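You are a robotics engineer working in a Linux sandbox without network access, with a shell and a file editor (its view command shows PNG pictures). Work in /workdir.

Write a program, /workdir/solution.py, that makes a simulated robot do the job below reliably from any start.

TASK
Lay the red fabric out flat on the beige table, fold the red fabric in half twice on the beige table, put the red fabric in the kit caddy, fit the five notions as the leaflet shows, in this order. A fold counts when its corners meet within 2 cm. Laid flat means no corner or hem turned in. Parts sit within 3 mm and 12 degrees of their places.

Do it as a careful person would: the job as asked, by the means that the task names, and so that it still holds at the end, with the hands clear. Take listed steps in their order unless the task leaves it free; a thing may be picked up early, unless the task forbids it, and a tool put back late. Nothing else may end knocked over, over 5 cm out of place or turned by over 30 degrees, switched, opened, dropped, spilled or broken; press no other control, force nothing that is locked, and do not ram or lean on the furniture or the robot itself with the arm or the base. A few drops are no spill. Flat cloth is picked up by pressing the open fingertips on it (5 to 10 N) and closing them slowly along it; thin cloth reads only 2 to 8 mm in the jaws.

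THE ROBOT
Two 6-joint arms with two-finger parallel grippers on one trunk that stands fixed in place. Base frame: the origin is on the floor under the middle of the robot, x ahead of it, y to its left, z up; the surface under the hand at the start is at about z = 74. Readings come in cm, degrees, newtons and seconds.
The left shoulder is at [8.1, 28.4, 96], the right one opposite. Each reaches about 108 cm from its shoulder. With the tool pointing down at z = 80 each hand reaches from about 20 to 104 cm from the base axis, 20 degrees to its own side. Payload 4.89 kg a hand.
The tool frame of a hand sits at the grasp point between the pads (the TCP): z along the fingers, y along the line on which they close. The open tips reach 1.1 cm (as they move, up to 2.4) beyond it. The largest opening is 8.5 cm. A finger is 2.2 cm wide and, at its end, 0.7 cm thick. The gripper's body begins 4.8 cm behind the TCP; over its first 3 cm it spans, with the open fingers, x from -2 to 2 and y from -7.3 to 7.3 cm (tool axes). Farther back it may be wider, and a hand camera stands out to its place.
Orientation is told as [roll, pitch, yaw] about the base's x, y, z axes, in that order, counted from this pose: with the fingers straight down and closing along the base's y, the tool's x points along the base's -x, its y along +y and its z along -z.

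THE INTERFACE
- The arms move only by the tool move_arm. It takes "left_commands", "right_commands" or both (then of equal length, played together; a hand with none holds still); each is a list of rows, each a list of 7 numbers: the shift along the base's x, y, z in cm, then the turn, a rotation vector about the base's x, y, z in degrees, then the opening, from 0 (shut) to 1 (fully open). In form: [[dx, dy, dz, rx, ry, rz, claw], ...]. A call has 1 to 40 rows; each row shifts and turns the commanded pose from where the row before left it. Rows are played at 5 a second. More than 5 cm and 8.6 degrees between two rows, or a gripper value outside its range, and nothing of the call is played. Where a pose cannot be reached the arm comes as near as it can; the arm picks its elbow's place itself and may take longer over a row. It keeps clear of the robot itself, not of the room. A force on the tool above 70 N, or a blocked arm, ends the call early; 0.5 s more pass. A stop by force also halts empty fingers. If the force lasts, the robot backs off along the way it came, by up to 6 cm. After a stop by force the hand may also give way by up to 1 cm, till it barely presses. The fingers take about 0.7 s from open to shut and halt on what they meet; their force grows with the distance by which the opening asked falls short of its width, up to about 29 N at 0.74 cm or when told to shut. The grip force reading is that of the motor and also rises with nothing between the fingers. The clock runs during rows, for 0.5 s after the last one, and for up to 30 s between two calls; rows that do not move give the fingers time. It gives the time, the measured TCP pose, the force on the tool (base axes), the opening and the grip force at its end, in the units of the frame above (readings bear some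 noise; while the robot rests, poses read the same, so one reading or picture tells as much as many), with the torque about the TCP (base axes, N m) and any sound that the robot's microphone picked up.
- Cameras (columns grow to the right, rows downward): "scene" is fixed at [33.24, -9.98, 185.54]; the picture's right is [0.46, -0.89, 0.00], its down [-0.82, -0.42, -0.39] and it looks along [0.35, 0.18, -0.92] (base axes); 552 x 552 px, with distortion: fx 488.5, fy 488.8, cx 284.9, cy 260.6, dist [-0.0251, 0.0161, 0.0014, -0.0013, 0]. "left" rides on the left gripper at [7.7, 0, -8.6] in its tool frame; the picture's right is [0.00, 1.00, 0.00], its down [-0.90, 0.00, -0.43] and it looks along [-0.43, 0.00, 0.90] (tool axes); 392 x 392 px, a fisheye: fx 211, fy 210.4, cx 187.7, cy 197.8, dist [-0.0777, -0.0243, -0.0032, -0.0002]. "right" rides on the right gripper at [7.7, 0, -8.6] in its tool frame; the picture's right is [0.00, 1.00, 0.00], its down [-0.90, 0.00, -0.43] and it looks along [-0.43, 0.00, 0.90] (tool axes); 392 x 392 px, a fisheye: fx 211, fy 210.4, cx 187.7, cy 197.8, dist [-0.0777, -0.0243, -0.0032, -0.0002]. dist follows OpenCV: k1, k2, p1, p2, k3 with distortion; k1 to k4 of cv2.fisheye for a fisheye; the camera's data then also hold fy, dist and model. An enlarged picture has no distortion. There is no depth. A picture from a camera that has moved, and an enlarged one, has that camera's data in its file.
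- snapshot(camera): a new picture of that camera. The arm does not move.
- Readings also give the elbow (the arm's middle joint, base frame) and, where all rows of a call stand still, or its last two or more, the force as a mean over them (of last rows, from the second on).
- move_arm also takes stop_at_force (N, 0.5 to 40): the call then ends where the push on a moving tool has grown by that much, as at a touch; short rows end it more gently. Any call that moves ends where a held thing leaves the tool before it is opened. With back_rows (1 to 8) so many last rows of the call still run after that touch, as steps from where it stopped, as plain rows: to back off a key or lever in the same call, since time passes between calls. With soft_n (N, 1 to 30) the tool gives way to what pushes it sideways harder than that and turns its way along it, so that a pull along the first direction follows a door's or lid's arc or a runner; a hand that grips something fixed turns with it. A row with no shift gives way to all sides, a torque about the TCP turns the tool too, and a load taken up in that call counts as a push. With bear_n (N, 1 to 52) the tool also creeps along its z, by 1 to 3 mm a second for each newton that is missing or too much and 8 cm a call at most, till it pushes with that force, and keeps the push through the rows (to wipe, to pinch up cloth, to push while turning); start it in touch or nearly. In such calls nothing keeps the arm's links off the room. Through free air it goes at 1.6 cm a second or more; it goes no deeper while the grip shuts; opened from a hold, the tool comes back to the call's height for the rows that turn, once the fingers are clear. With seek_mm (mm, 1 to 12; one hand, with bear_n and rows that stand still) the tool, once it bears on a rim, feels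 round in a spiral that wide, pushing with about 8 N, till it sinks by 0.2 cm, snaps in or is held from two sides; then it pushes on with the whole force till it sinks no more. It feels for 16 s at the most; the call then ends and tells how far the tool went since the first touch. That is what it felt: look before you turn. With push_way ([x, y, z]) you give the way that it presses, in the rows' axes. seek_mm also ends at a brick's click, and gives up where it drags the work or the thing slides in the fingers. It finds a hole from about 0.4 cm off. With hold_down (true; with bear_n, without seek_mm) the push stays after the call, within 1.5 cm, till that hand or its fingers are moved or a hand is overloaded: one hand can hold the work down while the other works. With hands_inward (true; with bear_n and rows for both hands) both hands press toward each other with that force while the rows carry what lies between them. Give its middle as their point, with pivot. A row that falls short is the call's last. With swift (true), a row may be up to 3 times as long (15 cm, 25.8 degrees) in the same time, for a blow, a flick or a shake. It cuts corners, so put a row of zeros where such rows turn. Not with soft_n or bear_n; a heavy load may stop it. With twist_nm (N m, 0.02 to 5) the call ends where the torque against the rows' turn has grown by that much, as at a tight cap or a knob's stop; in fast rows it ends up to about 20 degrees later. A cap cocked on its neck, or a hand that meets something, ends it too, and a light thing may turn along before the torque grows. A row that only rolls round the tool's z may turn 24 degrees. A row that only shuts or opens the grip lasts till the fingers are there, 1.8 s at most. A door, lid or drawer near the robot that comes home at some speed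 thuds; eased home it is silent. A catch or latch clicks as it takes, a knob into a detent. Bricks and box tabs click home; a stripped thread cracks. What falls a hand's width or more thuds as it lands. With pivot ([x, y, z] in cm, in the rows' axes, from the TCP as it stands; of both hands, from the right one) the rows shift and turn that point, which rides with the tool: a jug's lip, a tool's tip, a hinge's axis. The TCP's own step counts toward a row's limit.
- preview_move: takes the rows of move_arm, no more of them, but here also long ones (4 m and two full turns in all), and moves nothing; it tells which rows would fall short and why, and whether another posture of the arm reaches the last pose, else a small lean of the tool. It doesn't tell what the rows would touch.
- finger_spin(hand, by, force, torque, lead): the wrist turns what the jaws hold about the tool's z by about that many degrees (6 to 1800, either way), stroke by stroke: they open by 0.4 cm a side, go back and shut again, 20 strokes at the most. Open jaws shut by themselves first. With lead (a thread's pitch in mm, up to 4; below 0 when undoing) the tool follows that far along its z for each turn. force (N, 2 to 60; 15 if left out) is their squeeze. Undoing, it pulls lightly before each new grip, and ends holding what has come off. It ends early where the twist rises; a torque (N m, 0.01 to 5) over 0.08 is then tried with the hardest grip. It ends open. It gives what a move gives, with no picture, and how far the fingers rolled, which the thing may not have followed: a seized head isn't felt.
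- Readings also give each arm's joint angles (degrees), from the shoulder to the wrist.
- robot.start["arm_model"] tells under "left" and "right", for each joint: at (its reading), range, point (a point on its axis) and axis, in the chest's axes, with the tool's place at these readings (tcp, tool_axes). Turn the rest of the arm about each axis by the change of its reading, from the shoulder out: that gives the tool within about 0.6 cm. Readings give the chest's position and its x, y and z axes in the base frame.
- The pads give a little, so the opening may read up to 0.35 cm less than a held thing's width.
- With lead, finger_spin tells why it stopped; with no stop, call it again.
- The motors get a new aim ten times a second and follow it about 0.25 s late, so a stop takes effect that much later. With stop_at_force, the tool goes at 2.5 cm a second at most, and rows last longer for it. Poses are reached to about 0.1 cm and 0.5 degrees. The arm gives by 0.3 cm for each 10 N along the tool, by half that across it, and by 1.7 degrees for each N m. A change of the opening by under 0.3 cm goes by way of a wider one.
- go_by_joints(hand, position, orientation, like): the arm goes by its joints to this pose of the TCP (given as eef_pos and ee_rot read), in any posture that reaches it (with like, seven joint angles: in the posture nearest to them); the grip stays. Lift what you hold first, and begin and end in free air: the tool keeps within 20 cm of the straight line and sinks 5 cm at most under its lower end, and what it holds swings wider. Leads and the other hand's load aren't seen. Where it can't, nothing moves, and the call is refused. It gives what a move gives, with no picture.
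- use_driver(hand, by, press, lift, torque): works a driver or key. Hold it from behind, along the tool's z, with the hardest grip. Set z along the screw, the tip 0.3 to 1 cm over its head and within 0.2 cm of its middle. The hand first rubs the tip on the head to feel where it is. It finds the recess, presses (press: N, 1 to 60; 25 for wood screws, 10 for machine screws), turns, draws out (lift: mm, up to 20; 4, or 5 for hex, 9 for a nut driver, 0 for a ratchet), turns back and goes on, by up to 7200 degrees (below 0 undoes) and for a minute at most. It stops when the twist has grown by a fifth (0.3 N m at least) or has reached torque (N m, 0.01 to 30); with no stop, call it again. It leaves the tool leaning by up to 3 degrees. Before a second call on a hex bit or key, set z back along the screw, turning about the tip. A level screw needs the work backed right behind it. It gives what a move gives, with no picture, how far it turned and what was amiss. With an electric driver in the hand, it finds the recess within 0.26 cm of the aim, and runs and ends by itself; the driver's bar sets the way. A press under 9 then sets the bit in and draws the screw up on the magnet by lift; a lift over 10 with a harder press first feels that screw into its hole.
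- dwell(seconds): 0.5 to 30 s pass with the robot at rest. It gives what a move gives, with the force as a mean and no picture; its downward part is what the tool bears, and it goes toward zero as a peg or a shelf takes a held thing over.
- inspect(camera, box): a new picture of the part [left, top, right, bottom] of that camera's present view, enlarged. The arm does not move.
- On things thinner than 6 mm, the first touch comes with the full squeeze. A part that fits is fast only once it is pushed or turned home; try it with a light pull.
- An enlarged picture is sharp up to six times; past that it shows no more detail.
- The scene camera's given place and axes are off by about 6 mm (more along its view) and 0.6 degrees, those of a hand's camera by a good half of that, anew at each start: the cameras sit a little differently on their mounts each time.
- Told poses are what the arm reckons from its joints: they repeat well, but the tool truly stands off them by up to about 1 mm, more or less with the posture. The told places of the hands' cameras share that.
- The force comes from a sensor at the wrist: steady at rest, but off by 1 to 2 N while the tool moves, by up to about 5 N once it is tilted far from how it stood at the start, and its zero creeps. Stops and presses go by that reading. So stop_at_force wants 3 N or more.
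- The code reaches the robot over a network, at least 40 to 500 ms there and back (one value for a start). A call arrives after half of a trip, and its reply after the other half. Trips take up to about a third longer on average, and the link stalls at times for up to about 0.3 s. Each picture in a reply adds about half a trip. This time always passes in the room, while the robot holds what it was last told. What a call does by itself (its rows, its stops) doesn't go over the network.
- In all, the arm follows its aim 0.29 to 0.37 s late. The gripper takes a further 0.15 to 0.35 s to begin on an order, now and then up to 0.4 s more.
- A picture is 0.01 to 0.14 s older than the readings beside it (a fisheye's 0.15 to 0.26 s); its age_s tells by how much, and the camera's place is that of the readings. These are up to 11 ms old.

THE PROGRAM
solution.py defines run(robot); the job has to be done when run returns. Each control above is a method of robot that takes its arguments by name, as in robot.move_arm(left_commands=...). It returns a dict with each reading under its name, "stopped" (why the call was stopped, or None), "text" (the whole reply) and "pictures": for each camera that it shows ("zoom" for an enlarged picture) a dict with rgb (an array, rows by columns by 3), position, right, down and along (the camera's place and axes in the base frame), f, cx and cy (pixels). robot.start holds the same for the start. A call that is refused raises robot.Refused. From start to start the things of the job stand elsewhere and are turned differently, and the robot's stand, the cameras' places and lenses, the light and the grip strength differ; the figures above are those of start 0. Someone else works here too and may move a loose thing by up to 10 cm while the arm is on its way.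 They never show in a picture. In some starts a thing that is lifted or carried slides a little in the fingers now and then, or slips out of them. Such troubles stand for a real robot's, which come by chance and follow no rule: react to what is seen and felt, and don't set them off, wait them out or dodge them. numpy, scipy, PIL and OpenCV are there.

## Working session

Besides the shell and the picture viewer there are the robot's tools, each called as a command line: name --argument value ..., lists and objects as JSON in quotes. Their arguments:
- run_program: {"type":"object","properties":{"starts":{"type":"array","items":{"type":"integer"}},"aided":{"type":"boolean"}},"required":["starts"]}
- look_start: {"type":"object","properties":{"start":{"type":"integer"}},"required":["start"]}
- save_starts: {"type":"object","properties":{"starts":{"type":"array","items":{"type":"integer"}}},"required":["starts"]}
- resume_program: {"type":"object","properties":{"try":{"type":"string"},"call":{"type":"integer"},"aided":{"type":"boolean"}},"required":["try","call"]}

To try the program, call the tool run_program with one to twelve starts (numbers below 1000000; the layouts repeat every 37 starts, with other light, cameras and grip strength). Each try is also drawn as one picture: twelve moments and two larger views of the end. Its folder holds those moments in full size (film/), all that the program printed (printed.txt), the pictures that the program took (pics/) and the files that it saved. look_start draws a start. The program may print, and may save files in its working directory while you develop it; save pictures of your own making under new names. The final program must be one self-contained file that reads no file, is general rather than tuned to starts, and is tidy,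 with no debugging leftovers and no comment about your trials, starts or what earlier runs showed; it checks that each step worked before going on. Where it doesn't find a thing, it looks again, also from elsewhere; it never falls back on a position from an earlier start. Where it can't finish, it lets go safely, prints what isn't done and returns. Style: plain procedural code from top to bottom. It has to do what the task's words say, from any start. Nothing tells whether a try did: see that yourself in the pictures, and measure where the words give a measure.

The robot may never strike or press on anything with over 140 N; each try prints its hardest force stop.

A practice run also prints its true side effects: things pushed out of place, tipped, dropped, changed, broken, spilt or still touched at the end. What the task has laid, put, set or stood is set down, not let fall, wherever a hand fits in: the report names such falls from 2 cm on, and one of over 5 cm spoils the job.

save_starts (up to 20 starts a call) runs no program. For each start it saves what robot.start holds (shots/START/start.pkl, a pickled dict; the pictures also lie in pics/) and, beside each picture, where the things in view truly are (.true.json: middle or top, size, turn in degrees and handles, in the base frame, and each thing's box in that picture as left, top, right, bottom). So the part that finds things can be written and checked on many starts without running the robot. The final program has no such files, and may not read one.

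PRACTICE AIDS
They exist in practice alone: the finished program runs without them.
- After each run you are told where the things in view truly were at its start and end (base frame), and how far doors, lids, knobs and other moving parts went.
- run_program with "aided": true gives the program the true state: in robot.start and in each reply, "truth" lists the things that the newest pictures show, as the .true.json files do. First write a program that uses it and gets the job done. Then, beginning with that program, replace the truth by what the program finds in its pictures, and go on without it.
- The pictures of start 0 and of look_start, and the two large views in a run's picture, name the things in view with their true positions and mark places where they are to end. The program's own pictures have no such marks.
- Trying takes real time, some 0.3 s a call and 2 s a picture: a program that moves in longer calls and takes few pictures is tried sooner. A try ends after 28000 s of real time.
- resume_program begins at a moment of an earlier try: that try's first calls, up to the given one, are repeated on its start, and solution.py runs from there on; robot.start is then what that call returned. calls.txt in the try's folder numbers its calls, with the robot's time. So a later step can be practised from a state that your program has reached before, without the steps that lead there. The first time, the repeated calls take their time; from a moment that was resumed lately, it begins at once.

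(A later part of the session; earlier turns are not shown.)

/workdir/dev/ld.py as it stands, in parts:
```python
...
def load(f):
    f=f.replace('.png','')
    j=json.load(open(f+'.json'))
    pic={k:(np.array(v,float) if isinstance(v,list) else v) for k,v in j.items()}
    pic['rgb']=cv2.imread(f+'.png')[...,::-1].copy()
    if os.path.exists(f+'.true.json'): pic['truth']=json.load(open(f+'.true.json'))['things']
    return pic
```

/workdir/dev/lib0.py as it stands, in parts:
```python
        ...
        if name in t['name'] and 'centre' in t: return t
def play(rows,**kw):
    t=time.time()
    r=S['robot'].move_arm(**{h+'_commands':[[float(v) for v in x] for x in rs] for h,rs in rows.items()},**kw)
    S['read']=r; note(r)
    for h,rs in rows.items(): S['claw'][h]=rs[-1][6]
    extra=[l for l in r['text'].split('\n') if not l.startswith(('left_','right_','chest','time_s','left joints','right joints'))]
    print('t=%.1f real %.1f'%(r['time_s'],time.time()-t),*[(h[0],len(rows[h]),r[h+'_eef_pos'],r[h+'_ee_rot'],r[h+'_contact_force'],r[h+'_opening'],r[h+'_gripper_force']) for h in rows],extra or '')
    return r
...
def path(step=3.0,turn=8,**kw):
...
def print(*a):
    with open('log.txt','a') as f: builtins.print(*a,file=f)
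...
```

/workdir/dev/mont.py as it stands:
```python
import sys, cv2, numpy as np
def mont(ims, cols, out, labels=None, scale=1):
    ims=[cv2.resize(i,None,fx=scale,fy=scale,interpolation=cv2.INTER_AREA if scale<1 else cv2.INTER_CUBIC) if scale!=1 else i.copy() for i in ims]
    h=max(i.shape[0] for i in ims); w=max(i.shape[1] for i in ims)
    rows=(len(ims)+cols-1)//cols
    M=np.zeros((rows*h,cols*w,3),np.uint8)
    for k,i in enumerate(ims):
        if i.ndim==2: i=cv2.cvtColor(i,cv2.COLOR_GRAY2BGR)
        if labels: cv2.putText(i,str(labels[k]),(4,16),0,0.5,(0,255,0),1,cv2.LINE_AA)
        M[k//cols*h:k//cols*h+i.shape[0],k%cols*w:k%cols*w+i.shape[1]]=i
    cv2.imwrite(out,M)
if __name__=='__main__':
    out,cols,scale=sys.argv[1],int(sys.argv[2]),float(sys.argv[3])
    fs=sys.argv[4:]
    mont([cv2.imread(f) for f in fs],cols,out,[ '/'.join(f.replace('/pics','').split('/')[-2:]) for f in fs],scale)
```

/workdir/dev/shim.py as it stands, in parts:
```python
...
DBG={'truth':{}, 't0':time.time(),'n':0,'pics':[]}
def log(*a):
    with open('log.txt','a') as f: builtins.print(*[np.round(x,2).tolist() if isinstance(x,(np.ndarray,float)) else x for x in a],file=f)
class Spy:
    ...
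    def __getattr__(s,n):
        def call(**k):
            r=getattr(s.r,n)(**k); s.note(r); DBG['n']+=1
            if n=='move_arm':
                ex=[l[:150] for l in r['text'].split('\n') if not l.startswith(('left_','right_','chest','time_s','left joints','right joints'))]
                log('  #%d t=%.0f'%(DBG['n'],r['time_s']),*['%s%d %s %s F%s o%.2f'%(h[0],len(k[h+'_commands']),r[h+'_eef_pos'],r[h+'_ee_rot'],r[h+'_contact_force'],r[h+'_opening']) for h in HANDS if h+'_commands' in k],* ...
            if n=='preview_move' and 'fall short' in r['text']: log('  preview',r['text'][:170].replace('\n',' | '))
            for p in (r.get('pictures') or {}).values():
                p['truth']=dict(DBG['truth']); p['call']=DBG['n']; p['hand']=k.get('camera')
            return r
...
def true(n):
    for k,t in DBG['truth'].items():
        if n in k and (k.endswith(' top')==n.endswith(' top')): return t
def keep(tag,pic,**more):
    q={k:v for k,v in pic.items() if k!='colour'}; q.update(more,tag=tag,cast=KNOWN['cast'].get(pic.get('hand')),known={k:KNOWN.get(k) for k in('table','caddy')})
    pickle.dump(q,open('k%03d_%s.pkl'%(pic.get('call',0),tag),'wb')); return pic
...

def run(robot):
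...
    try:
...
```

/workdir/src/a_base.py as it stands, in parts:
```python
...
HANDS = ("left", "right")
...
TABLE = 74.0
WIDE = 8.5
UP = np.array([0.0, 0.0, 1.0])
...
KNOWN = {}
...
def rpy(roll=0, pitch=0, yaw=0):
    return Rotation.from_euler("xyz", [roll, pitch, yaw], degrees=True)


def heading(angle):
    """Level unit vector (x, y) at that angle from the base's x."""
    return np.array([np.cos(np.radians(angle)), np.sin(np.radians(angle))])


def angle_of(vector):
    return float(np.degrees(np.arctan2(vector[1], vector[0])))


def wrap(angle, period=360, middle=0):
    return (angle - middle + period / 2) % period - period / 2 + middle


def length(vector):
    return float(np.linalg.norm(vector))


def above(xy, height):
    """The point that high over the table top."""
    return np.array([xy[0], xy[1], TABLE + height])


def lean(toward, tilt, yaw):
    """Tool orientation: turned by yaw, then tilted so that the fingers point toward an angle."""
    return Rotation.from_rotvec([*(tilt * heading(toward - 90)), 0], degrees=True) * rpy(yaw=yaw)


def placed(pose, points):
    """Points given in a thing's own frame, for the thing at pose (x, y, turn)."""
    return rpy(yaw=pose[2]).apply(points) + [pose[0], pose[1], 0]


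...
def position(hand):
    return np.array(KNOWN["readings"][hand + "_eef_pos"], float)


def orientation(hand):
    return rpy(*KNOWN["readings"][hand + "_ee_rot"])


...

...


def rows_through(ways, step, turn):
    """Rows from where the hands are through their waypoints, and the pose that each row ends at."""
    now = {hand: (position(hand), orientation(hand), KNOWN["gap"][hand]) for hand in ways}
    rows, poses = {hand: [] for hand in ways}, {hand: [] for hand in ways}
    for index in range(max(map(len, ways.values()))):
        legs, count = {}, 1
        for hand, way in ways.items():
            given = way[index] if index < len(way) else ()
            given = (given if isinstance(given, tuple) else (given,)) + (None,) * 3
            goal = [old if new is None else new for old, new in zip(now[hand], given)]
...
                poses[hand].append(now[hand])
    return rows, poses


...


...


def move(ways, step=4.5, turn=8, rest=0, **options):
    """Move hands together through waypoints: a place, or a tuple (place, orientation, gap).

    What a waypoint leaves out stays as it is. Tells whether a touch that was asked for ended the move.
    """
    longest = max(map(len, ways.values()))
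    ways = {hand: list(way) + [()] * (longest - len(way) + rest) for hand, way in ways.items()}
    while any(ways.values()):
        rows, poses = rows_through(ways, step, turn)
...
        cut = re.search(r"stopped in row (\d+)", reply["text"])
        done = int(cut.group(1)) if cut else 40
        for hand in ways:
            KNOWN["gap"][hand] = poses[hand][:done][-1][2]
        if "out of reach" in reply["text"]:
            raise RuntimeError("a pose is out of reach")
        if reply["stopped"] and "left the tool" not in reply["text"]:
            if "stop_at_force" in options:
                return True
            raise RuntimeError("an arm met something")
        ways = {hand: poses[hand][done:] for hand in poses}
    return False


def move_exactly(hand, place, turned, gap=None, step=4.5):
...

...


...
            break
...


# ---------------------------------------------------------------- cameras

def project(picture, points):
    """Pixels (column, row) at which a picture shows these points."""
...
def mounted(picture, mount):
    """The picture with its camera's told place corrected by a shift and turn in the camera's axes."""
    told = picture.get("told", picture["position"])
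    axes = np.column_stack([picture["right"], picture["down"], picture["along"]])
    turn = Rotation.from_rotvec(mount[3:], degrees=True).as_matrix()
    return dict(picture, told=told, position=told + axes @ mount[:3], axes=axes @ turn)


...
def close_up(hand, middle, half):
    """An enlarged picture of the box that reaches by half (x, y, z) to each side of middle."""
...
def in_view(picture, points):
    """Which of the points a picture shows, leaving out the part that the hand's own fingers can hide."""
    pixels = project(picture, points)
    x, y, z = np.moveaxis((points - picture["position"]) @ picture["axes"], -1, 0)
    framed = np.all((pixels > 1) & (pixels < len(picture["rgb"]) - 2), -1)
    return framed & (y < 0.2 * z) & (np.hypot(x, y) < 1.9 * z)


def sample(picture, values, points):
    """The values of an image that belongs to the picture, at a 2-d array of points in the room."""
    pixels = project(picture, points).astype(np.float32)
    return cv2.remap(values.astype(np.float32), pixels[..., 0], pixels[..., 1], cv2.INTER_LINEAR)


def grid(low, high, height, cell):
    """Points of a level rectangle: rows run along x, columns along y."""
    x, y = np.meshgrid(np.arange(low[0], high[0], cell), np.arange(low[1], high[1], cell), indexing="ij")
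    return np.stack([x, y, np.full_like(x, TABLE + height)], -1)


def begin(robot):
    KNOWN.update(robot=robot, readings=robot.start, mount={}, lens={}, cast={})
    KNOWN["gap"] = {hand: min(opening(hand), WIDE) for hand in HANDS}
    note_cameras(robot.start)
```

```bash
cd /workdir && python3 - <<'E'
s=open('src/a_base.py').read()
a=s.index('def rows_through'); b=s.index('def move(ways')
s=s[:a]+'''def tilt_and_yaw(hand, turned):
    """An orientation as a level rotation vector and a yaw that lies within the wrist's range."""
    _, _, z, w = turned.as_quat()
    yaw = wrap(np.degrees(2 * np.arctan2(z, w)), middle=-15 * SIDE[hand])
    return np.array([*(turned * rpy(yaw=-yaw)).as_rotvec(degrees=True)[:2], yaw])


def rows_through(ways, step, turn):
    """Rows from where the hands are through their waypoints, and the pose that each row ends at."""
    now = {hand: (position(hand), orientation(hand), KNOWN["gap"][hand]) for hand in ways}
    rows, poses = {hand: [] for hand in ways}, {hand: [] for hand in ways}
    for index in range(max(map(len, ways.values()))):
        legs, count = {}, 1
        for hand, way in ways.items():
            given = way[index] if index < len(way) else ()
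            given = (given if isinstance(given, tuple) else (given,)) + (None,) * 3
            goal = [old if new is None else new for old, new in zip(now[hand], given)]
            first, last = (np.array([*pose[0], *tilt_and_yaw(hand, pose[1])]) for pose in (now[hand], goal))
            legs[hand] = first, last, goal[2]
            change = last - first
            needed = max(length(change[:3]) / step, (length(change[3:5]) + abs(change[5])) / turn)
            count = max(count, int(np.ceil(needed - 1e-6)))
        for hand, (first, last, gap) in legs.items():
            for between in np.linspace(first, last, count + 1)[1:]:
                turned = Rotation.from_rotvec([*between[3:5], 0], degrees=True) * rpy(yaw=between[5])
                twist = (turned * now[hand][1].inv()).as_rotvec(degrees=True)
                rows[hand].append([*(between[:3] - now[hand][0]), *twist, gap / WIDE])
                now[hand] = (between[:3], turned, gap)
                poses[hand].append(now[hand])
    return rows, poses


def as_commands(rows):
    return {hand + "_commands": np.array(rows[hand][:40], float).tolist() for hand in rows}


def reachable(ways):
    rows, _ = rows_through(ways, step=20, turn=40)
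    return "would fall short" not in KNOWN["robot"].preview_move(**as_commands(rows))["text"]


'''+s[b:]
a=s.index('def play('); b=s.index('def tilt_and_yaw')
s=s[:a]+s[b:]
s=s.replace('''reply = play({hand: rows[hand][:40] for hand in rows}, **options)''','''reply = KNOWN["readings"] = KNOWN["robot"].move_arm(**as_commands(rows), **options)''')
s=s.replace('''TABLE = 74.0''','''SIDE = {"left": 1, "right": -1}
TABLE = 74.0''')
s=s.replace('''# ---------------------------------------------------------------- cameras
''','''def outward(hand, place):
    """The angle at which a place lies from that arm's root."""
    return angle_of([place[0] - 6, place[1] - 42 * SIDE[hand]])


def hover(hand, place, turned):
    """Take the open hand to a pose for looking; where that is too far, look from nearer by."""
    toward = outward(hand, place)
    for back in (0, 2, 4, 7, 10, 14):
        ways = {hand: [(place - [*(back * heading(toward)), 0], lean(toward, 2 * back, 0) * turned, WIDE)]}
        if reachable(ways):
            break
    move(ways, rest=2)


# ---------------------------------------------------------------- cameras
''')
open('src/a_base.py','w').write(s)
s=open('dev/shim.py').read()
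s=s.replace("            for p in (r.get","            if n=='preview_move' and 'fall short' in r['text']: log('  preview',r['text'][:170].replace('\\n',' | '))\n            for p in (r.get")
s+='''
def run(robot):
    import traceback
    try:
        begin(Spy(robot)); experiment(KNOWN['robot'])
    except Exception: log(traceback.format_exc()); builtins.print('EXC')
    log('real',time.time()-DBG['t0'])
'''
open('dev/shim.py','w').write(s)
E
cat > dev/e.py <<'E'
def experiment(robot):
    c=np.array(true('kit caddy')['centre'][:2]); corner=c-[26.7,74]
    strip=c-[10.5,0]
    L=[(strip+[6,0],22,0),(strip+[2,8],20,90),(strip+[0,6],11,90),(strip+[0,-6],11,-90),(strip+[2,-8],20,-90)]
    R=[(corner+[18,12],24,0),(corner+[12,18],22,80),(corner+[8,2],22,-90),(corner+[0,4],11,-150),(corner+[8,14],11,80)]
    for l in L:
        hover('left',above(l[0],l[1]),rpy(yaw=l[2])); keep('caddy',close_up('left',above(strip,2),[6,14,0]))
    for l in R:
        hover('right',above(l[0],l[1]),rpy(yaw=l[2])); keep('table',close_up('right',above(corner+8,0),[11,11,0]))
    hover('right',above(corner+[24,22],28),rpy(0,15,0))
    keep('heap',close_up('right',above(corner+[20,28],0),[20,24,0]))
    hover('right',above(corner+[10,5],30),rpy(0,0,0))
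    for dy in (-24,0,24):
        hover('left',above(c+[-8,dy*0.8],24),rpy())
        keep('survey',close_up('left',above(c+[-12,dy],2),[17,17,2]))
    for n in ('pincushion','tape','glue pen','chalk','thimble'):
        p=np.array(true(n)['centre'])
        for dy in (-6,6):
            hover('left',above(p[:2]+[0,dy],11),rpy())
            keep(n.split()[-1],close_up('left',above(p,3),[4,4,4]))
    for p in ([60,30,90],[63,35,88],[55,20,90]):
        move_exactly('left',np.array(p,float),rpy(yaw=90))
E
cat src/a_base.py dev/shim.py dev/e.py > solution.py
```

```text
(no output)
```

run_program --starts '[16]' --aided true

```text
start 16: the program ran to its end; ended at 117 s after 85 calls; force stops 0; side effects: none; picture: runs/023_start16/film.png
truly, at the start (base frame, cm): red fabric middle [83.6, -15.5, 76.2], its own corners [[88.9, -21.0, 76.0], [85.4, -6.0, 74.6], [80.5, -19.4, 79.1], [75.9, -30.0, 74.1]], 20% lying open; beige table top [101.5, 22.0, 74.0], turned 90.0 degrees; kit caddy top [90.3, 25.0, 75.1], turned -90.0 degrees; fabric glue pen middle [68.6, 48.8, 77.6], turned 111.0 degrees; round tape measure middle [65.0, 9.2, 75.3], turned -61.0 degrees; brass thimble middle [65.1, 40.6, 75.3], turned 125.0 degrees; pincushion middle [65.8, 17.9, 76.3], turned -90.0 degrees; chalk liner middle [78.6, -1.6, 77.0], turned -139.0 degrees; black class mat middle [81.0, 25.0, 74.1], turned -90.0 degrees; kit caddy middle [86.2, 25.0, 76.0], turned -90.0 degrees
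truly, at the end (base frame, cm): red fabric middle [83.6, -15.5, 76.2], its own corners [[88.9, -21.0, 76.0], [85.4, -6.0, 74.6], [80.5, -19.4, 79.1], [75.9, -30.0, 74.1]], 20% lying open; beige table top [101.5, 22.0, 74.0], turned 90.0 degrees; kit caddy top [90.3, 25.0, 75.1], turned -90.0 degrees; fabric glue pen middle [68.6, 48.8, 77.6], turned 111.0 degrees; round tape measure middle [65.0, 9.2, 75.3], turned -61.0 degrees; brass thimble middle [65.1, 40.6, 75.3], turned 125.0 degrees; pincushion middle [65.8, 17.9, 76.3], turned -90.0 degrees; chalk liner middle [78.6, -1.6, 77.0], turned -139.0 degrees; black class mat middle [81.0, 25.0, 74.1], turned -90.0 degrees; kit caddy middle [86.2, 25.0, 76.0], turned -90.0 degrees
```

```bash
cd /workdir && grep -v "#" runs/023_start16/log.txt | head -20; tail -12 runs/023_start16/log.txt
```

```text
real 90.61
  #75 t=102 l13 [59.99, 29.91, 89.98] [0.2, 0.1, 90.0] F[0.1, 0.4, 1.0] o8.53
  #76 t=104 l2 [60.02, 30.03, 90.02] [0.2, 0.1, 90.0] F[-0.1, -0.2, 0.6] o8.53
  #77 t=105 l2 [60.01, 30.02, 90.02] [-0.2, -0.2, 90.0] F[0.1, -0.3, 0.8] o8.53
  #78 t=107 l3 [62.95, 35.02, 87.98] [0.3, 0.1, 90.0] F[0.0, -0.4, 0.6] o8.53
  #79 t=108 l2 [63.07, 34.98, 87.98] [-0.4, 0.2, 90.0] F[0.1, 0.0, 0.6] o8.53
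  #80 t=109 l2 [62.93, 35.0, 87.98] [-0.1, -0.2, 90.0] F[0.6, -0.1, 1.0] o8.53
  #81 t=111 l2 [63.11, 34.99, 88.09] [0.3, 0.1, 90.0] F[-0.1, 0.1, 0.8] o8.53
  #82 t=113 l5 [54.87, 20.0, 89.99] [0.0, -0.1, 90.0] F[0.0, 0.2, 1.0] o8.53
  #83 t=114 l2 [55.04, 20.0, 89.98] [0.1, -0.1, 90.0] F[0.1, 0.4, 0.4] o8.53
  #84 t=116 l2 [55.05, 20.0, 89.99] [0.1, -0.1, 90.0] F[-0.1, 0.8, 0.7] o8.53
  #85 t=117 l2 [54.95, 19.95, 90.0] [-0.2, 0.3, 90.0] F[0.3, 0.3, 0.3] o8.53
real 90.61
```

run_program --starts '[3,5,11,12,13,17,19]' --aided true

```text
start 3: the program ran to its end; ended at 87 s after 81 calls; force stops 0; side effects: none; picture: runs/024_start3/film.png
truly, at the start (base frame, cm): red fabric middle [64.8, -15.5, 76.2], its own corners [[72.5, -21.1, 74.3], [65.8, -5.2, 74.6], [66.6, -17.5, 78.7], [63.0, -31.8, 74.1]], 21% lying open; beige table top [86.5, 22.0, 74.0], turned 90.0 degrees; kit caddy top [75.3, 25.0, 75.1], turned -90.0 degrees; fabric glue pen middle [50.3, 44.6, 75.0], turned -166.0 degrees; round tape measure middle [50.8, 30.8, 75.4], turned -90.0 degrees; brass thimble middle [52.3, 47.8, 75.1], turned 164.0 degrees; pincushion middle [50.8, 17.9, 76.3], turned -90.0 degrees; chalk liner middle [52.9, 0.9, 77.0], turned 167.0 degrees; black class mat middle [66.0, 25.0, 74.1], turned -90.0 degrees; kit caddy middle [71.2, 25.0, 76.0], turned -90.0 degrees
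truly, at the end (base frame, cm): red fabric middle [64.8, -15.5, 76.2], its own corners [[72.5, -21.1, 74.3], [65.8, -5.2, 74.6], [66.6, -17.5, 78.7], [63.0, -31.8, 74.1]], 21% lying open; beige table top [86.5, 22.0, 74.0], turned 90.0 degrees; kit caddy top [75.3, 25.0, 75.1], turned -90.0 degrees; fabric glue pen middle [50.3, 44.6, 75.0], turned -166.0 degrees; round tape measure middle [50.8, 30.8, 75.4], turned -90.0 degrees; brass thimble middle [52.3, 47.8, 75.1], turned 164.0 degrees; pincushion middle [50.8, 17.9, 76.3], turned -90.0 degrees; chalk liner middle [52.9, 0.9, 77.0], turned 167.0 degrees; black class mat middle [66.0, 25.0, 74.1], turned -90.0 degrees; kit caddy middle [71.2, 25.0, 76.0], turned -90.0 degrees

start 5: the program ran to its end; ended at 89 s after 86 calls; force stops 0; side effects: none; picture: runs/024_start5/film.png
truly, at the start (base frame, cm): red fabric middle [72.8, 0.6, 76.4], its own corners [[78.7, -5.5, 74.7], [77.2, 11.6, 74.3], [72.8, -5.3, 79.0], [64.8, -12.8, 74.1]], 20% lying open; beige table top [96.5, 37.0, 74.0], turned 90.0 degrees; kit caddy top [85.3, 40.0, 75.1], turned -90.0 degrees; fabric glue pen middle [58.1, 21.1, 75.0], turned -176.0 degrees; round tape measure middle [58.9, 53.8, 75.4], turned -94.0 degrees; brass thimble middle [74.1, 58.0, 75.1], turned 150.0 degrees; pincushion middle [66.5, 9.0, 76.0], turned 58.0 degrees; chalk liner middle [60.4, 38.7, 77.3], turned -69.0 degrees; black class mat middle [76.0, 40.0, 74.1], turned -90.0 degrees; kit caddy middle [81.2, 40.0, 76.0], turned -90.0 degrees
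truly, at the end (base frame, cm): red fabric middle [72.8, 0.6, 76.4], its own corners [[78.7, -5.5, 74.7], [77.2, 11.6, 74.3], [72.8, -5.3, 79.0], [64.8, -12.8, 74.1]], 20% lying open; beige table top [96.5, 37.0, 74.0], turned 90.0 degrees; kit caddy top [85.3, 40.0, 75.1], turned -90.0 degrees; fabric glue pen middle [58.1, 21.1, 75.0], turned -176.0 degrees; round tape measure middle [58.9, 53.8, 75.4], turned -94.0 degrees; brass thimble middle [74.1, 58.0, 75.1], turned 150.0 degrees; pincushion middle [66.5, 9.0, 76.0], turned 58.0 degrees; chalk liner middle [60.4, 38.7, 77.3], turned -69.0 degrees; black class mat middle [76.0, 40.0, 74.1], turned -90.0 degrees; kit caddy middle [81.2, 40.0, 76.0], turned -90.0 degrees

start 11: the program ran to its end; ended at 86 s after 80 calls; force stops 0; side effects: none; picture: runs/024_start11/film.png
truly, at the start (base frame, cm): red fabric middle [65.9, -4.6, 76.5], its own corners [[71.4, -10.1, 74.9], [70.6, 6.9, 76.3], [69.0, -8.9, 77.1], [58.1, -18.8, 74.1]], 19% lying open; beige table top [91.5, 32.0, 74.0], turned 90.0 degrees; kit caddy top [80.3, 35.0, 75.1], turned -90.0 degrees; fabric glue pen middle [63.6, 54.7, 77.6], turned -39.0 degrees; round tape measure middle [62.7, 61.7, 75.1], turned -21.0 degrees; brass thimble middle [50.5, 37.8, 75.4], turned 105.0 degrees; pincushion middle [51.1, 27.0, 76.3], turned -139.0 degrees; chalk liner middle [64.1, 13.6, 77.0], turned 80.0 degrees; black class mat middle [71.0, 35.0, 74.1], turned -90.0 degrees; kit caddy middle [76.2, 35.0, 76.0], turned -90.0 degrees
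truly, at the end (base frame, cm): red fabric middle [65.9, -4.6, 76.5], its own corners [[71.4, -10.1, 74.9], [70.6, 6.9, 76.3], [69.0, -8.9, 77.1], [58.1, -18.8, 74.1]], 19% lying open; beige table top [91.5, 32.0, 74.0], turned 90.0 degrees; kit caddy top [80.3, 35.0, 75.1], turned -90.0 degrees; fabric glue pen middle [63.6, 54.7, 77.6], turned -39.0 degrees; round tape measure middle [62.7, 61.7, 75.1], turned -21.0 degrees; brass thimble middle [50.5, 37.8, 75.4], turned 105.0 degrees; pincushion middle [51.1, 27.0, 76.3], turned -139.0 degrees; chalk liner middle [64.1, 13.6, 77.0], turned 80.0 degrees; black class mat middle [71.0, 35.0, 74.1], turned -90.0 degrees; kit caddy middle [76.2, 35.0, 76.0], turned -90.0 degrees

start 12: the program ran to its end; ended at 119 s after 86 calls; force stops 0; side effects: none; picture: runs/024_start12/film.png
truly, at the start (base frame, cm): red fabric middle [67.4, -7.9, 76.3], its own corners [[72.6, -13.9, 75.8], [69.8, 4.3, 74.2], [68.0, -12.8, 79.3], [63.4, -22.3, 74.1]], 19% lying open; beige table top [91.5, 27.0, 74.0], turned 90.0 degrees; kit caddy top [80.3, 30.0, 75.1], turned -90.0 degrees; fabric glue pen middle [68.7, 5.3, 77.6], turned 121.0 degrees; round tape measure middle [54.7, 40.6, 75.4], turned -54.0 degrees; brass thimble middle [52.6, 52.9, 75.1], turned -92.0 degrees; pincushion middle [52.6, 28.5, 76.3], turned 12.0 degrees; chalk liner middle [62.9, 9.9, 77.0], turned 21.0 degrees; black class mat middle [71.0, 30.0, 74.1], turned -90.0 degrees; kit caddy middle [76.2, 30.0, 76.0], turned -90.0 degrees
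truly, at the end (base frame, cm): red fabric middle [67.4, -7.9, 76.3], its own corners [[72.6, -13.9, 75.8], [69.8, 4.3, 74.2], [68.0, -12.8, 79.3], [63.4, -22.3, 74.1]], 19% lying open; beige table top [91.5, 27.0, 74.0], turned 90.0 degrees; kit caddy top [80.3, 30.0, 75.1], turned -90.0 degrees; fabric glue pen middle [68.7, 5.3, 77.6], turned 121.0 degrees; round tape measure middle [54.7, 40.6, 75.4], turned -54.0 degrees; brass thimble middle [52.6, 52.9, 75.1], turned -92.0 degrees; pincushion middle [52.6, 28.5, 76.3], turned 12.0 degrees; chalk liner middle [62.9, 9.9, 77.0], turned 21.0 degrees; black class mat middle [71.0, 30.0, 74.1], turned -90.0 degrees; kit caddy middle [76.2, 30.0, 76.0], turned -90.0 degrees

start 13: the program ran to its end; ended at 111 s after 86 calls; force stops 0; side effects: none; picture: runs/024_start13/film.png
truly, at the start (base frame, cm): red fabric middle [56.7, -12.3, 76.4], its own corners [[63.1, -17.4, 76.3], [56.0, -0.3, 74.8], [60.0, -13.4, 79.8], [53.1, -27.8, 74.1]], 19% lying open; beige table top [81.5, 27.0, 74.0], turned 90.0 degrees; kit caddy top [70.3, 30.0, 75.1], turned -90.0 degrees; fabric glue pen middle [40.5, 33.5, 77.9], turned -2.0 degrees; round tape measure middle [45.1, 13.5, 75.3], turned 48.0 degrees; brass thimble middle [48.2, 30.8, 75.4], turned 158.0 degrees; pincushion middle [47.2, 37.1, 76.3], turned 103.0 degrees; chalk liner middle [58.3, 53.5, 77.0], turned -129.0 degrees; black class mat middle [61.0, 30.0, 74.1], turned -90.0 degrees; kit caddy middle [66.2, 30.0, 76.0], turned -90.0 degrees
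truly, at the end (base frame, cm): red fabric middle [56.7, -12.3, 76.4], its own corners [[63.1, -17.4, 76.3], [56.0, -0.3, 74.8], [60.0, -13.4, 79.8], [53.1, -27.8, 74.1]], 19% lying open; beige table top [81.5, 27.0, 74.0], turned 90.0 degrees; kit caddy top [70.3, 30.0, 75.1], turned -90.0 degrees; fabric glue pen middle [40.5, 33.5, 77.9], turned -2.0 degrees; round tape measure middle [45.1, 13.5, 75.3], turned 48.0 degrees; brass thimble middle [48.2, 30.8, 75.4], turned 158.0 degrees; pincushion middle [47.2, 37.1, 76.3], turned 103.0 degrees; chalk liner middle [58.3, 53.5, 77.0], turned -129.0 degrees; black class mat middle [61.0, 30.0, 74.1], turned -90.0 degrees; kit caddy middle [66.2, 30.0, 76.0], turned -90.0 degrees

start 17: the program ran to its end; ended at 110 s after 84 calls; force stops 0; side effects: none; picture: runs/024_start17/film.png
truly, at the start (base frame, cm): red fabric middle [78.4, -24.2, 76.4], its own corners [[87.4, -27.1, 75.1], [73.5, -16.4, 75.6], [82.8, -26.3, 77.5], [82.9, -38.8, 74.1]], 18% lying open; beige table top [96.5, 22.0, 74.0], turned 90.0 degrees; kit caddy top [85.3, 25.0, 75.1], turned -90.0 degrees; fabric glue pen middle [57.5, 11.3, 77.9], turned 66.0 degrees; round tape measure middle [57.6, 31.3, 75.4], turned -57.0 degrees; brass thimble middle [59.0, 53.5, 75.1], turned 107.0 degrees; pincushion middle [69.3, -4.4, 76.0], turned 141.0 degrees; chalk liner middle [61.6, 18.0, 77.3], turned -96.0 degrees; black class mat middle [76.0, 25.0, 74.1], turned -90.0 degrees; kit caddy middle [81.2, 25.0, 76.0], turned -90.0 degrees
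truly, at the end (base frame, cm): red fabric middle [78.4, -24.2, 76.4], its own corners [[87.4, -27.1, 75.1], [73.5, -16.4, 75.6], [82.8, -26.3, 77.5], [82.9, -38.8, 74.1]], 18% lying open; beige table top [96.5, 22.0, 74.0], turned 90.0 degrees; kit caddy top [85.3, 25.0, 75.1], turned -90.0 degrees; fabric glue pen middle [57.5, 11.3, 77.9], turned 66.0 degrees; round tape measure middle [57.6, 31.3, 75.4], turned -57.0 degrees; brass thimble middle [59.0, 53.5, 75.1], turned 107.0 degrees; pincushion middle [77.5, -4.9, 76.0], turned 142.0 degrees; chalk liner middle [61.6, 18.0, 77.3], turned -96.0 degrees; black class mat middle [76.0, 25.0, 74.1], turned -90.0 degrees; kit caddy middle [81.2, 25.0, 76.0], turned -90.0 degrees

start 19: the program ran to its end; ended at 86 s after 86 calls; force stops 0; side effects: none; picture: runs/024_start19/film.png
truly, at the start (base frame, cm): red fabric middle [67.3, -19.6, 76.2], its own corners [[74.5, -24.1, 75.7], [63.4, -9.4, 75.4], [68.3, -22.7, 78.7], [67.7, -35.6, 74.1]], 19% lying open; beige table top [86.5, 22.0, 74.0], turned 90.0 degrees; kit caddy top [75.3, 25.0, 75.1], turned -90.0 degrees; fabric glue pen middle [47.7, 25.4, 77.9], turned 9.0 degrees; round tape measure middle [59.5, 1.3, 75.1], turned -128.0 degrees; brass thimble middle [44.4, 18.9, 75.3], turned 121.0 degrees; pincushion middle [53.5, 44.7, 76.0], turned -54.0 degrees; chalk liner middle [47.9, 31.5, 77.3], turned -148.0 degrees; kit caddy middle [71.2, 25.0, 76.0], turned -90.0 degrees; black class mat middle [66.0, 25.0, 74.1], turned -90.0 degrees
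truly, at the end (base frame, cm): red fabric middle [67.3, -19.6, 76.2], its own corners [[74.5, -24.1, 75.7], [63.4, -9.4, 75.4], [68.3, -22.7, 78.7], [67.7, -35.6, 74.1]], 19% lying open; beige table top [86.5, 22.0, 74.0], turned 90.0 degrees; kit caddy top [75.3, 25.0, 75.1], turned -90.0 degrees; fabric glue pen middle [47.7, 25.4, 77.9], turned 9.0 degrees; round tape measure middle [59.5, 1.3, 75.1], turned -128.0 degrees; brass thimble middle [44.4, 18.9, 75.3], turned 121.0 degrees; pincushion middle [59.4, 48.8, 76.0], turned -58.0 degrees; chalk liner middle [47.9, 31.5, 77.3], turned -148.0 degrees; black class mat middle [66.0, 25.0, 74.1], turned -90.0 degrees; kit caddy middle [71.2, 25.0, 76.0], turned -90.0 degrees
```

```bash
cd /workdir && grep -hv "#" runs/024_*/log.txt | cut -c1-200 | head; cat > dev/off.py <<'E'
import sys,glob,pickle,os
sys.path.insert(0,'/workdir/dev')
from mont import mont
for f in sorted(glob.glob('/workdir/src/*.py')): exec(compile(open(f).read(),f,'exec'))
np.set_printoptions(precision=2,suppress=True,linewidth=200)
def ld(f):
    p=pickle.load(open(f,'rb')); p['colour']=(p['rgb']/p['cast']).astype(np.float32); p['file']=f; return p
def lds(run,tag): return [ld(f) for f in sorted(glob.glob(f'{run}/k*_{tag}.pkl'))]
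def bgr(p): return np.clip((p['colour'] if isinstance(p,dict) else p)[...,::-1],0,255).astype(np.uint8).copy()
def tr(p,n):
    for k,t in p['truth'].items():
        if n in k and (k.endswith(' top')==n.endswith(' top')): return t
RUNS=sorted(glob.glob('/workdir/runs/02[34]_*'))
E
python3 - <<'E'
exec(open('/workdir/dev/off.py').read())
ims=[]
for r in RUNS:
    for t in ('pincushion','tape','pen','chalk','thimble'): ims+=[bgr(p) for p in lds(r,t)[:1]]
    ims+=[bgr(p) for p in lds(r,'survey')[:2]]+[bgr(lds(r,'caddy')[2]),bgr(lds(r,'table')[3])]
mont(ims,9,'v/a.png',scale=0.45)
E
```

```text
real 74.81
real 84.91
real 84.01
real 78.27
real 69.52
real 66.12
real 74.57
```

View /workdir/v/a.png

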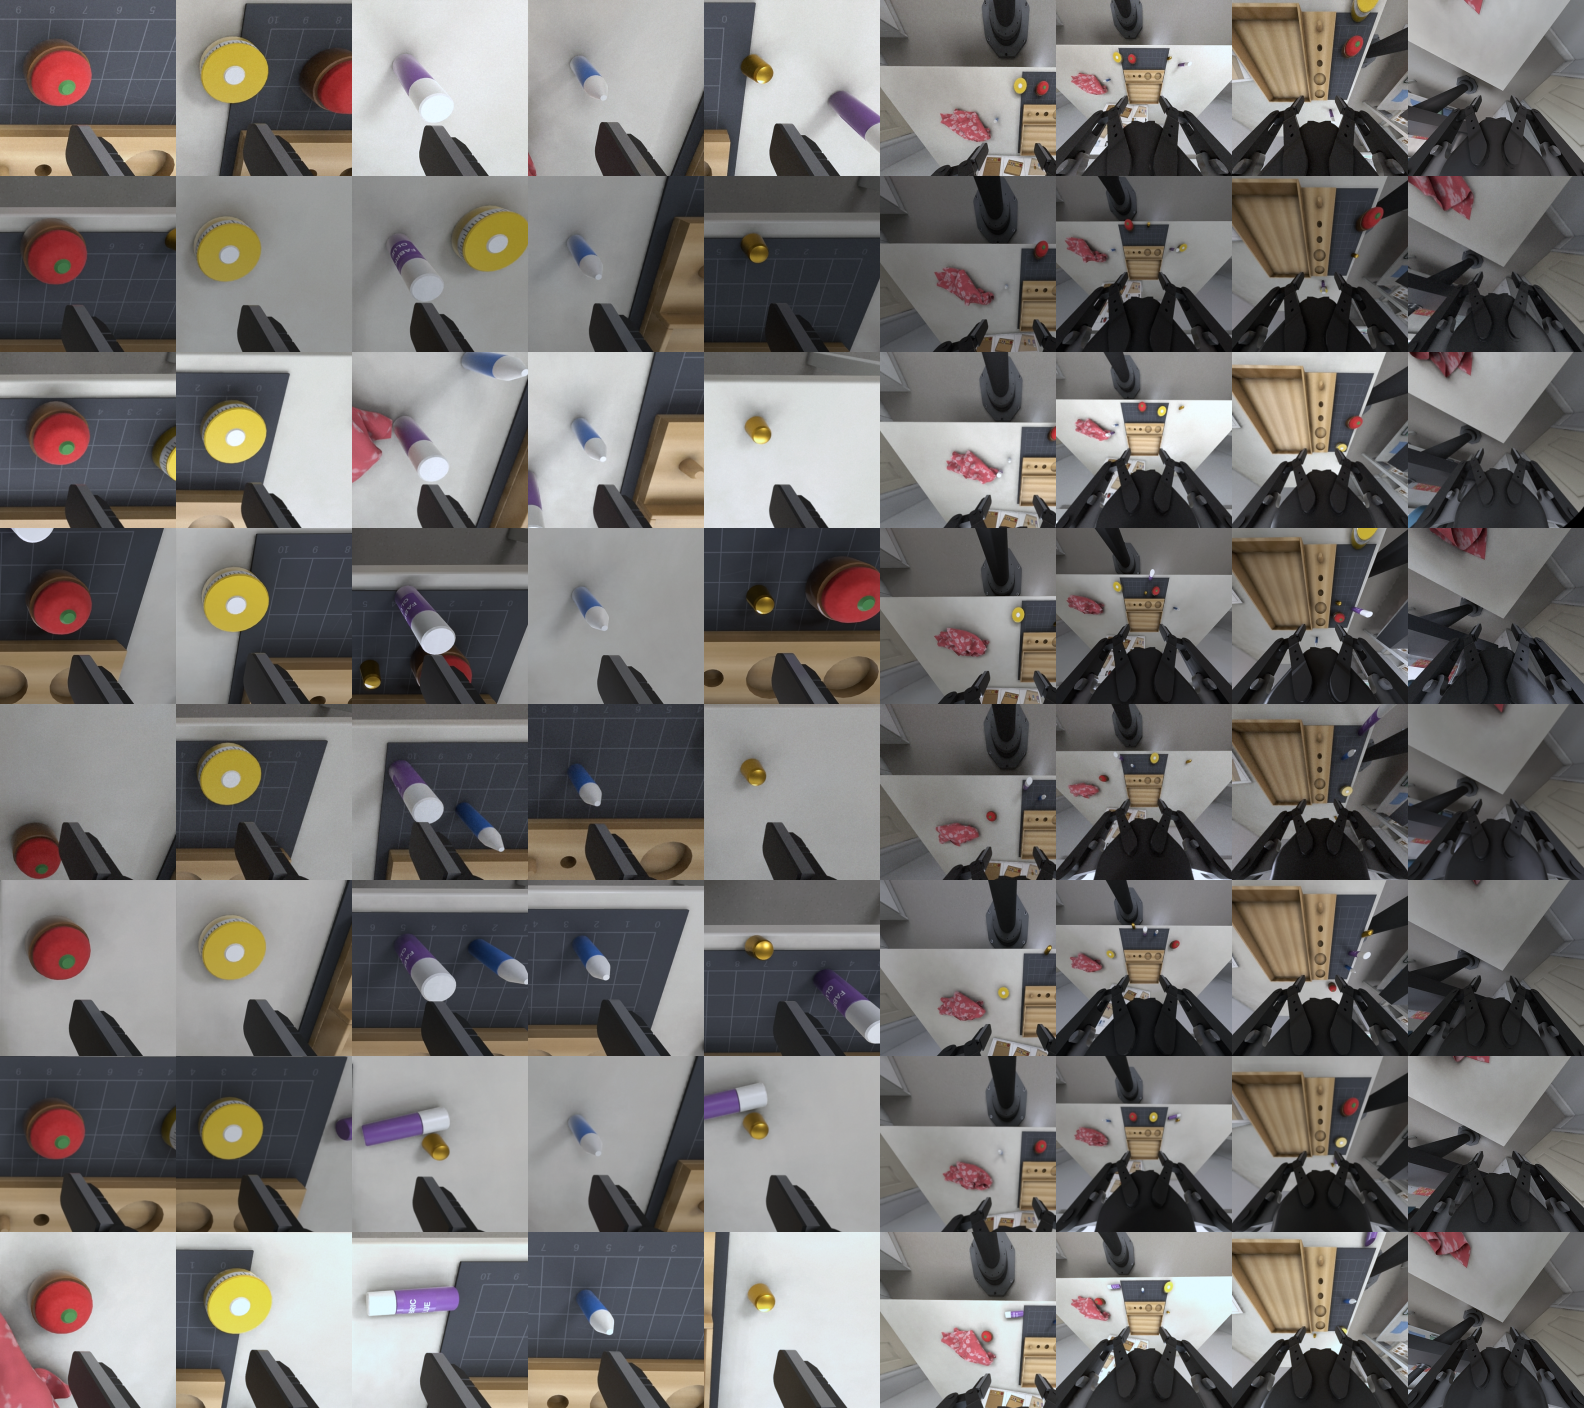

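```bash
cd /workdir && cat > src/b_scene.py <<'E'

# ---------------------------------------------------------------- the table and the caddy

# The caddy's own frame: origin midway along its row of seats, x toward the tray, y along the row.
STRIP_TOP = 2.2
TRAY_RIM = 3.7
TRAY_FLOOR = 1.1
TRAY_MIDDLE = 14.6
HALF_WIDTH = 13.7

# In the leaflet's order. seat: place along the row; hue and paleness pick out the coloured part.
NOTIONS = {
    "tape measure": dict(seat=2.7, radius=2.5, height=2.2),
    "pincushion": dict(seat=9.8, radius=2.4, height=4.1),
    "chalk liner": dict(seat=-7.1, radius=0.75, height=6.0),
    "glue pen": dict(seat=-3.0, radius=1.0, height=7.2),
    "thimble": dict(seat=-11.0, radius=1.0, height=2.3),
}


def straight_edge(first, last, height):
    """Points along an edge, each with the normal that points to its right."""
    points = np.linspace(above(first, height), above(last, height), int(2 * length(np.subtract(last, first))))
    normal = [*heading(angle_of(np.subtract(last, first)) - 90), 0]
    return np.hstack([points, np.tile(normal, (len(points), 1))])


def caddy_edges():
    edges = [straight_edge((-4, 13), (-4, -13), STRIP_TOP), straight_edge((25, -13), (25, 13), TRAY_RIM)]
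    for near, far, height in ((-3.5, 3, STRIP_TOP), (5, 24, TRAY_RIM)):
        edges.append(straight_edge((near, -HALF_WIDTH), (far, -HALF_WIDTH), height))
        edges.append(straight_edge((far, HALF_WIDTH), (near, HALF_WIDTH), height))
    for name, notion in NOTIONS.items():
        if name != "thimble" and name not in KNOWN["fitted"]:
            spokes = np.array([[*heading(angle), 0] for angle in range(0, 360, 12)])
            rim = above((0, notion["seat"]), STRIP_TOP) + (notion["radius"] + 0.05) * spokes
            edges.append(np.hstack([rim, -spokes]))
    return np.vstack(edges)


def table_edges():
    return np.vstack([straight_edge((0, 40), (0, 1), 0), straight_edge((1, 0), (35, 0), 0)])


def woodiness(picture):
    return picture["colour"][..., 0] - picture["colour"][..., 2]


def brightness(picture):
    return picture["colour"].mean(-1)


def match_edges(picture, values, edges, pose, span):
    """Where, within span of each edge point, the picture's values fall off most steeply."""
    points, normals = placed(pose, edges[:, :3]), rpy(yaw=pose[2]).apply(edges[:, 3:])
    steps = np.arange(-span - 0.3, span + 0.3, 0.02)
    profiles = sample(picture, values, points[:, None] + steps[:, None] * normals[:, None])
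    fall = -ndimage.gaussian_filter1d(profiles, 3 + 3 * span, order=1) * (abs(steps) < span) / 0.02
    offset = steps[fall.argmax(1)]
    good = in_view(picture, points) & (fall.max(1) > 15) & (abs(offset) < span - 0.03)
    found = points + offset[:, None] * normals
    pixels = project(picture, found)
    across = (project(picture, found + 0.1 * np.cross(UP, normals)) - pixels) @ [[0, 1], [-1, 0]]
    across /= np.linalg.norm(across, axis=1, keepdims=True) + 1e-9
    return edges[good, :3], pixels[good], across[good]


def fit_edges(pictures, channel, edges, pose, mount, spans, calibrate=False):
    """Refine a thing's pose, and on request the camera's mount, till its edges lie on those seen.

    Gives the pose, the mount and the share of edge points in view that fit.
    """
    def misses(guess, matches):
        seen = [np.sum((project(mounted(picture, guess[3:]), placed(guess, points)) - pixels) * across, 1)
                for picture, (points, pixels, across) in zip(pictures, matches) if len(points)]
        return np.concatenate([*seen, (guess[3:] - mount) * (1 if calibrate else 1000)])

    guess = np.array([*pose, *mount], float)
    for span in spans:
        matches = [match_edges(mounted(picture, guess[3:]), channel(picture), edges, guess, span)
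                   for picture in pictures]
        guess = least_squares(misses, guess, args=(matches,), loss="cauchy", f_scale=2 * span).x
    shown = sum(in_view(picture, placed(guess, edges[:, :3])).sum() for picture in pictures)
    return guess[:3], guess[3:], np.sum(abs(misses(guess, matches)[:-6]) < 1) / max(shown, 50)

E
sed -i 's/mount={}, lens={}, cast={})/mount={}, lens={}, cast={}, fitted=[])/' src/a_base.py
python3 - <<'E'
exec(open('/workdir/dev/off.py').read())
KNOWN['fitted']=[]
import time
res=[]
for r in RUNS:
    P=lds(r,'caddy'); c=np.array(tr(P[0],'kit caddy')['centre'][:2]); t=time.time()
    pose,m,q=fit_edges(P,woodiness,caddy_edges(),[c[0]-10.5+.3,c[1]-.3,1],np.zeros(6),(1.2,0.6,0.3,0.2),True)
    T=lds(r,'table')
    p2,m2,q2=fit_edges(T,brightness,table_edges(),[c[0]-26.7+.3,c[1]-74-.3,1],np.zeros(6),(1.5,0.6,0.3,0.2),True)
    print(r[-7:],pose-[*c,0],m,round(q,2),'|',p2-[*c,0],m2,round(q2,2),[int(p['f']) for p in P+T],round(time.time()-t,1))
    pickle.dump((m,m2),open(r+'/mount.pkl','wb'))
E
```

```text
start16 [-10.71  -0.03   0.11] [ 0.13 -0.06  0.69 -0.1   0.13 -0.2 ] 0.7 | [-27.53 -74.82   0.06] [ 0.13 -0.03  0.02 -0.   -0.08 -0.29] 1.0 [221, 138, 91, 91, 138, 305, 230, 388, 91, 91] 0.2
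start11 [-10.51  -0.16  -0.07] [ 0.32 -0.25  0.49 -0.49 -0.08 -0.07] 0.78 | [-27.75 -74.88  -0.45] [-0.16  0.02 -0.27  0.14 -0.55  0.19] 1.0 [218, 138, 91, 91, 137, 307, 230, 386, 91, 91] 0.2
start12 [-10.5    0.01  -0.  ] [-0.2  -0.36 -0.46  0.1  -0.03 -0.13] 0.79 | [-27.37 -74.65   0.31] [-0.34 -0.46 -0.59  0.1   0.1  -0.3 ] 1.0 [215, 138, 91, 91, 137, 305, 225, 373, 91, 91] 0.2
start13 [-10.82   0.02   0.27] [-0.02 -0.22  0.11  0.01  0.01  0.03] 0.82 | [-27.78 -74.95  -0.33] [-0.05  0.25  0.03  0.15 -0.03  0.42] 1.0 [221, 137, 91, 91, 137, 305, 232, 386, 91, 91] 0.2
start17 [-10.74   0.03   0.46] [ 0.06 -0.11 -0.76 -0.28  0.39 -0.12] 0.74 | [-27.61 -74.86   0.02] [ 0.08  0.12 -0.46 -0.13  0.22  0.15] 1.0 [221, 138, 91, 91, 138, 305, 230, 384, 91, 91] 0.2
start19 [-10.68   0.03   0.24] [-0.03  0.27  0.32  0.24  0.41 -0.27] 0.97 | [-27.66 -74.89   0.16] [ 0.28  0.05 -0.14  0.05  0.04 -0.57] 1.0 [221, 136, 91, 91, 137, 310, 233, 386, 91, 91] 0.2
_start3 [-10.65   0.02  -0.33] [-0.05  0.1  -0.77  0.4  -0.16  0.23] 0.86 | [-27.66 -75.01   0.19] [-0.36  0.32 -0.11  0.18 -0.02  0.05] 1.0 [221, 137, 91, 91, 138, 305, 235, 376, 91, 91] 0.2
_start5 [-10.68   0.13   0.85] [-0.01  0.08  0.11 -0.27 -0.04 -1.04] 0.8 | [-27.48 -74.77   0.  ] [ 0.18  0.02 -0.27  0.05  0.07 -0.21] 1.0 [221, 137, 91, 91, 139, 303, 230, 386, 91, 91] 0.2
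```

```bash
cd /workdir && python3 - <<'E'
exec(open('/workdir/dev/off.py').read())
KNOWN['fitted']=[]
ims=[]
r=RUNS[-1]
P=lds(r,'caddy'); c=np.array(tr(P[0],'kit caddy')['centre'][:2])
pose,m,q=fit_edges(P,woodiness,caddy_edges(),[c[0]-10.5+.3,c[1]-.3,1],np.zeros(6),(1.2,0.6,0.3,0.2),True)
for p in (P[0],P[1],P[2]):
    p=mounted(p,m); G=grid(c-[18,17],c+[17,17],2.2,0.07)
    im=bgr(sample(p,p['colour'],G))
    for e in placed(pose,caddy_edges()[:,:3]):
        e=p['position']+(e-p['position'])*(76.2-p['position'][2])/(e[2]-p['position'][2])
        i,j=((e[:2]-G[0,0,:2])/0.07).round().astype(int); cv2.circle(im,(j,i),1,(0,255,0),-1)
    ims.append(im)
mont(ims,3,'v/a.png')
for r in RUNS:
    P=lds(r,'caddy'); c=np.array(tr(P[0],'kit caddy')['centre'][:2])
    print(r[-7:],[ (fit_edges([p],woodiness,caddy_edges(),[c[0]-10.5,c[1],0],np.zeros(6),(1.2,0.6,0.3,0.2),True)[0]-[*c,0]).round(2).tolist() for p in P])
E
```

```text
start16 [[-11.3, 0.26, 0.17], [-10.56, -0.85, -0.02], [-10.84, -0.24, 0.43], [-11.16, -0.18, -1.13], [-10.34, -0.33, 0.66]]
start11 [[-10.35, -0.43, -0.1], [-9.95, -0.31, -0.36], [-10.31, -0.06, 0.09], [-11.06, -0.15, -0.56], [-10.63, 0.0, -0.04]]
start12 [[-9.81, 0.16, -0.13], [-10.42, 0.09, -0.32], [-10.68, 0.61, 0.07], [-10.19, -0.62, -0.38], [-10.13, -0.58, -0.21]]
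start13 [[-11.13, -0.11, 0.18], [-10.84, -0.37, 0.33], [-11.05, -0.05, 0.67], [-11.06, -0.02, -0.34], [-10.53, -0.26, 0.51]]
start17 [[-10.94, -0.09, 0.15], [-10.4, 0.26, 0.01], [-10.95, -0.11, 0.88], [-10.53, -0.43, 0.29], [-10.56, -0.23, 0.49]]
start19 [[-10.82, 0.06, -0.09], [-10.52, -0.24, -0.15], [-10.7, -0.32, -0.14], [-10.71, 0.41, -0.3], [-10.45, 0.37, 0.02]]
_start3 [[-10.4, 0.07, -0.04], [-10.33, -0.14, -0.39], [-10.77, -0.08, 0.02], [-10.59, -0.03, -0.32], [-10.18, -0.1, 0.24]]
_start5 [[-11.35, -0.69, -1.07], [-10.92, -0.35, 0.04], [-10.95, -0.22, 0.22], [-11.0, 0.3, -1.09], [-10.38, 0.29, -0.01]]
```

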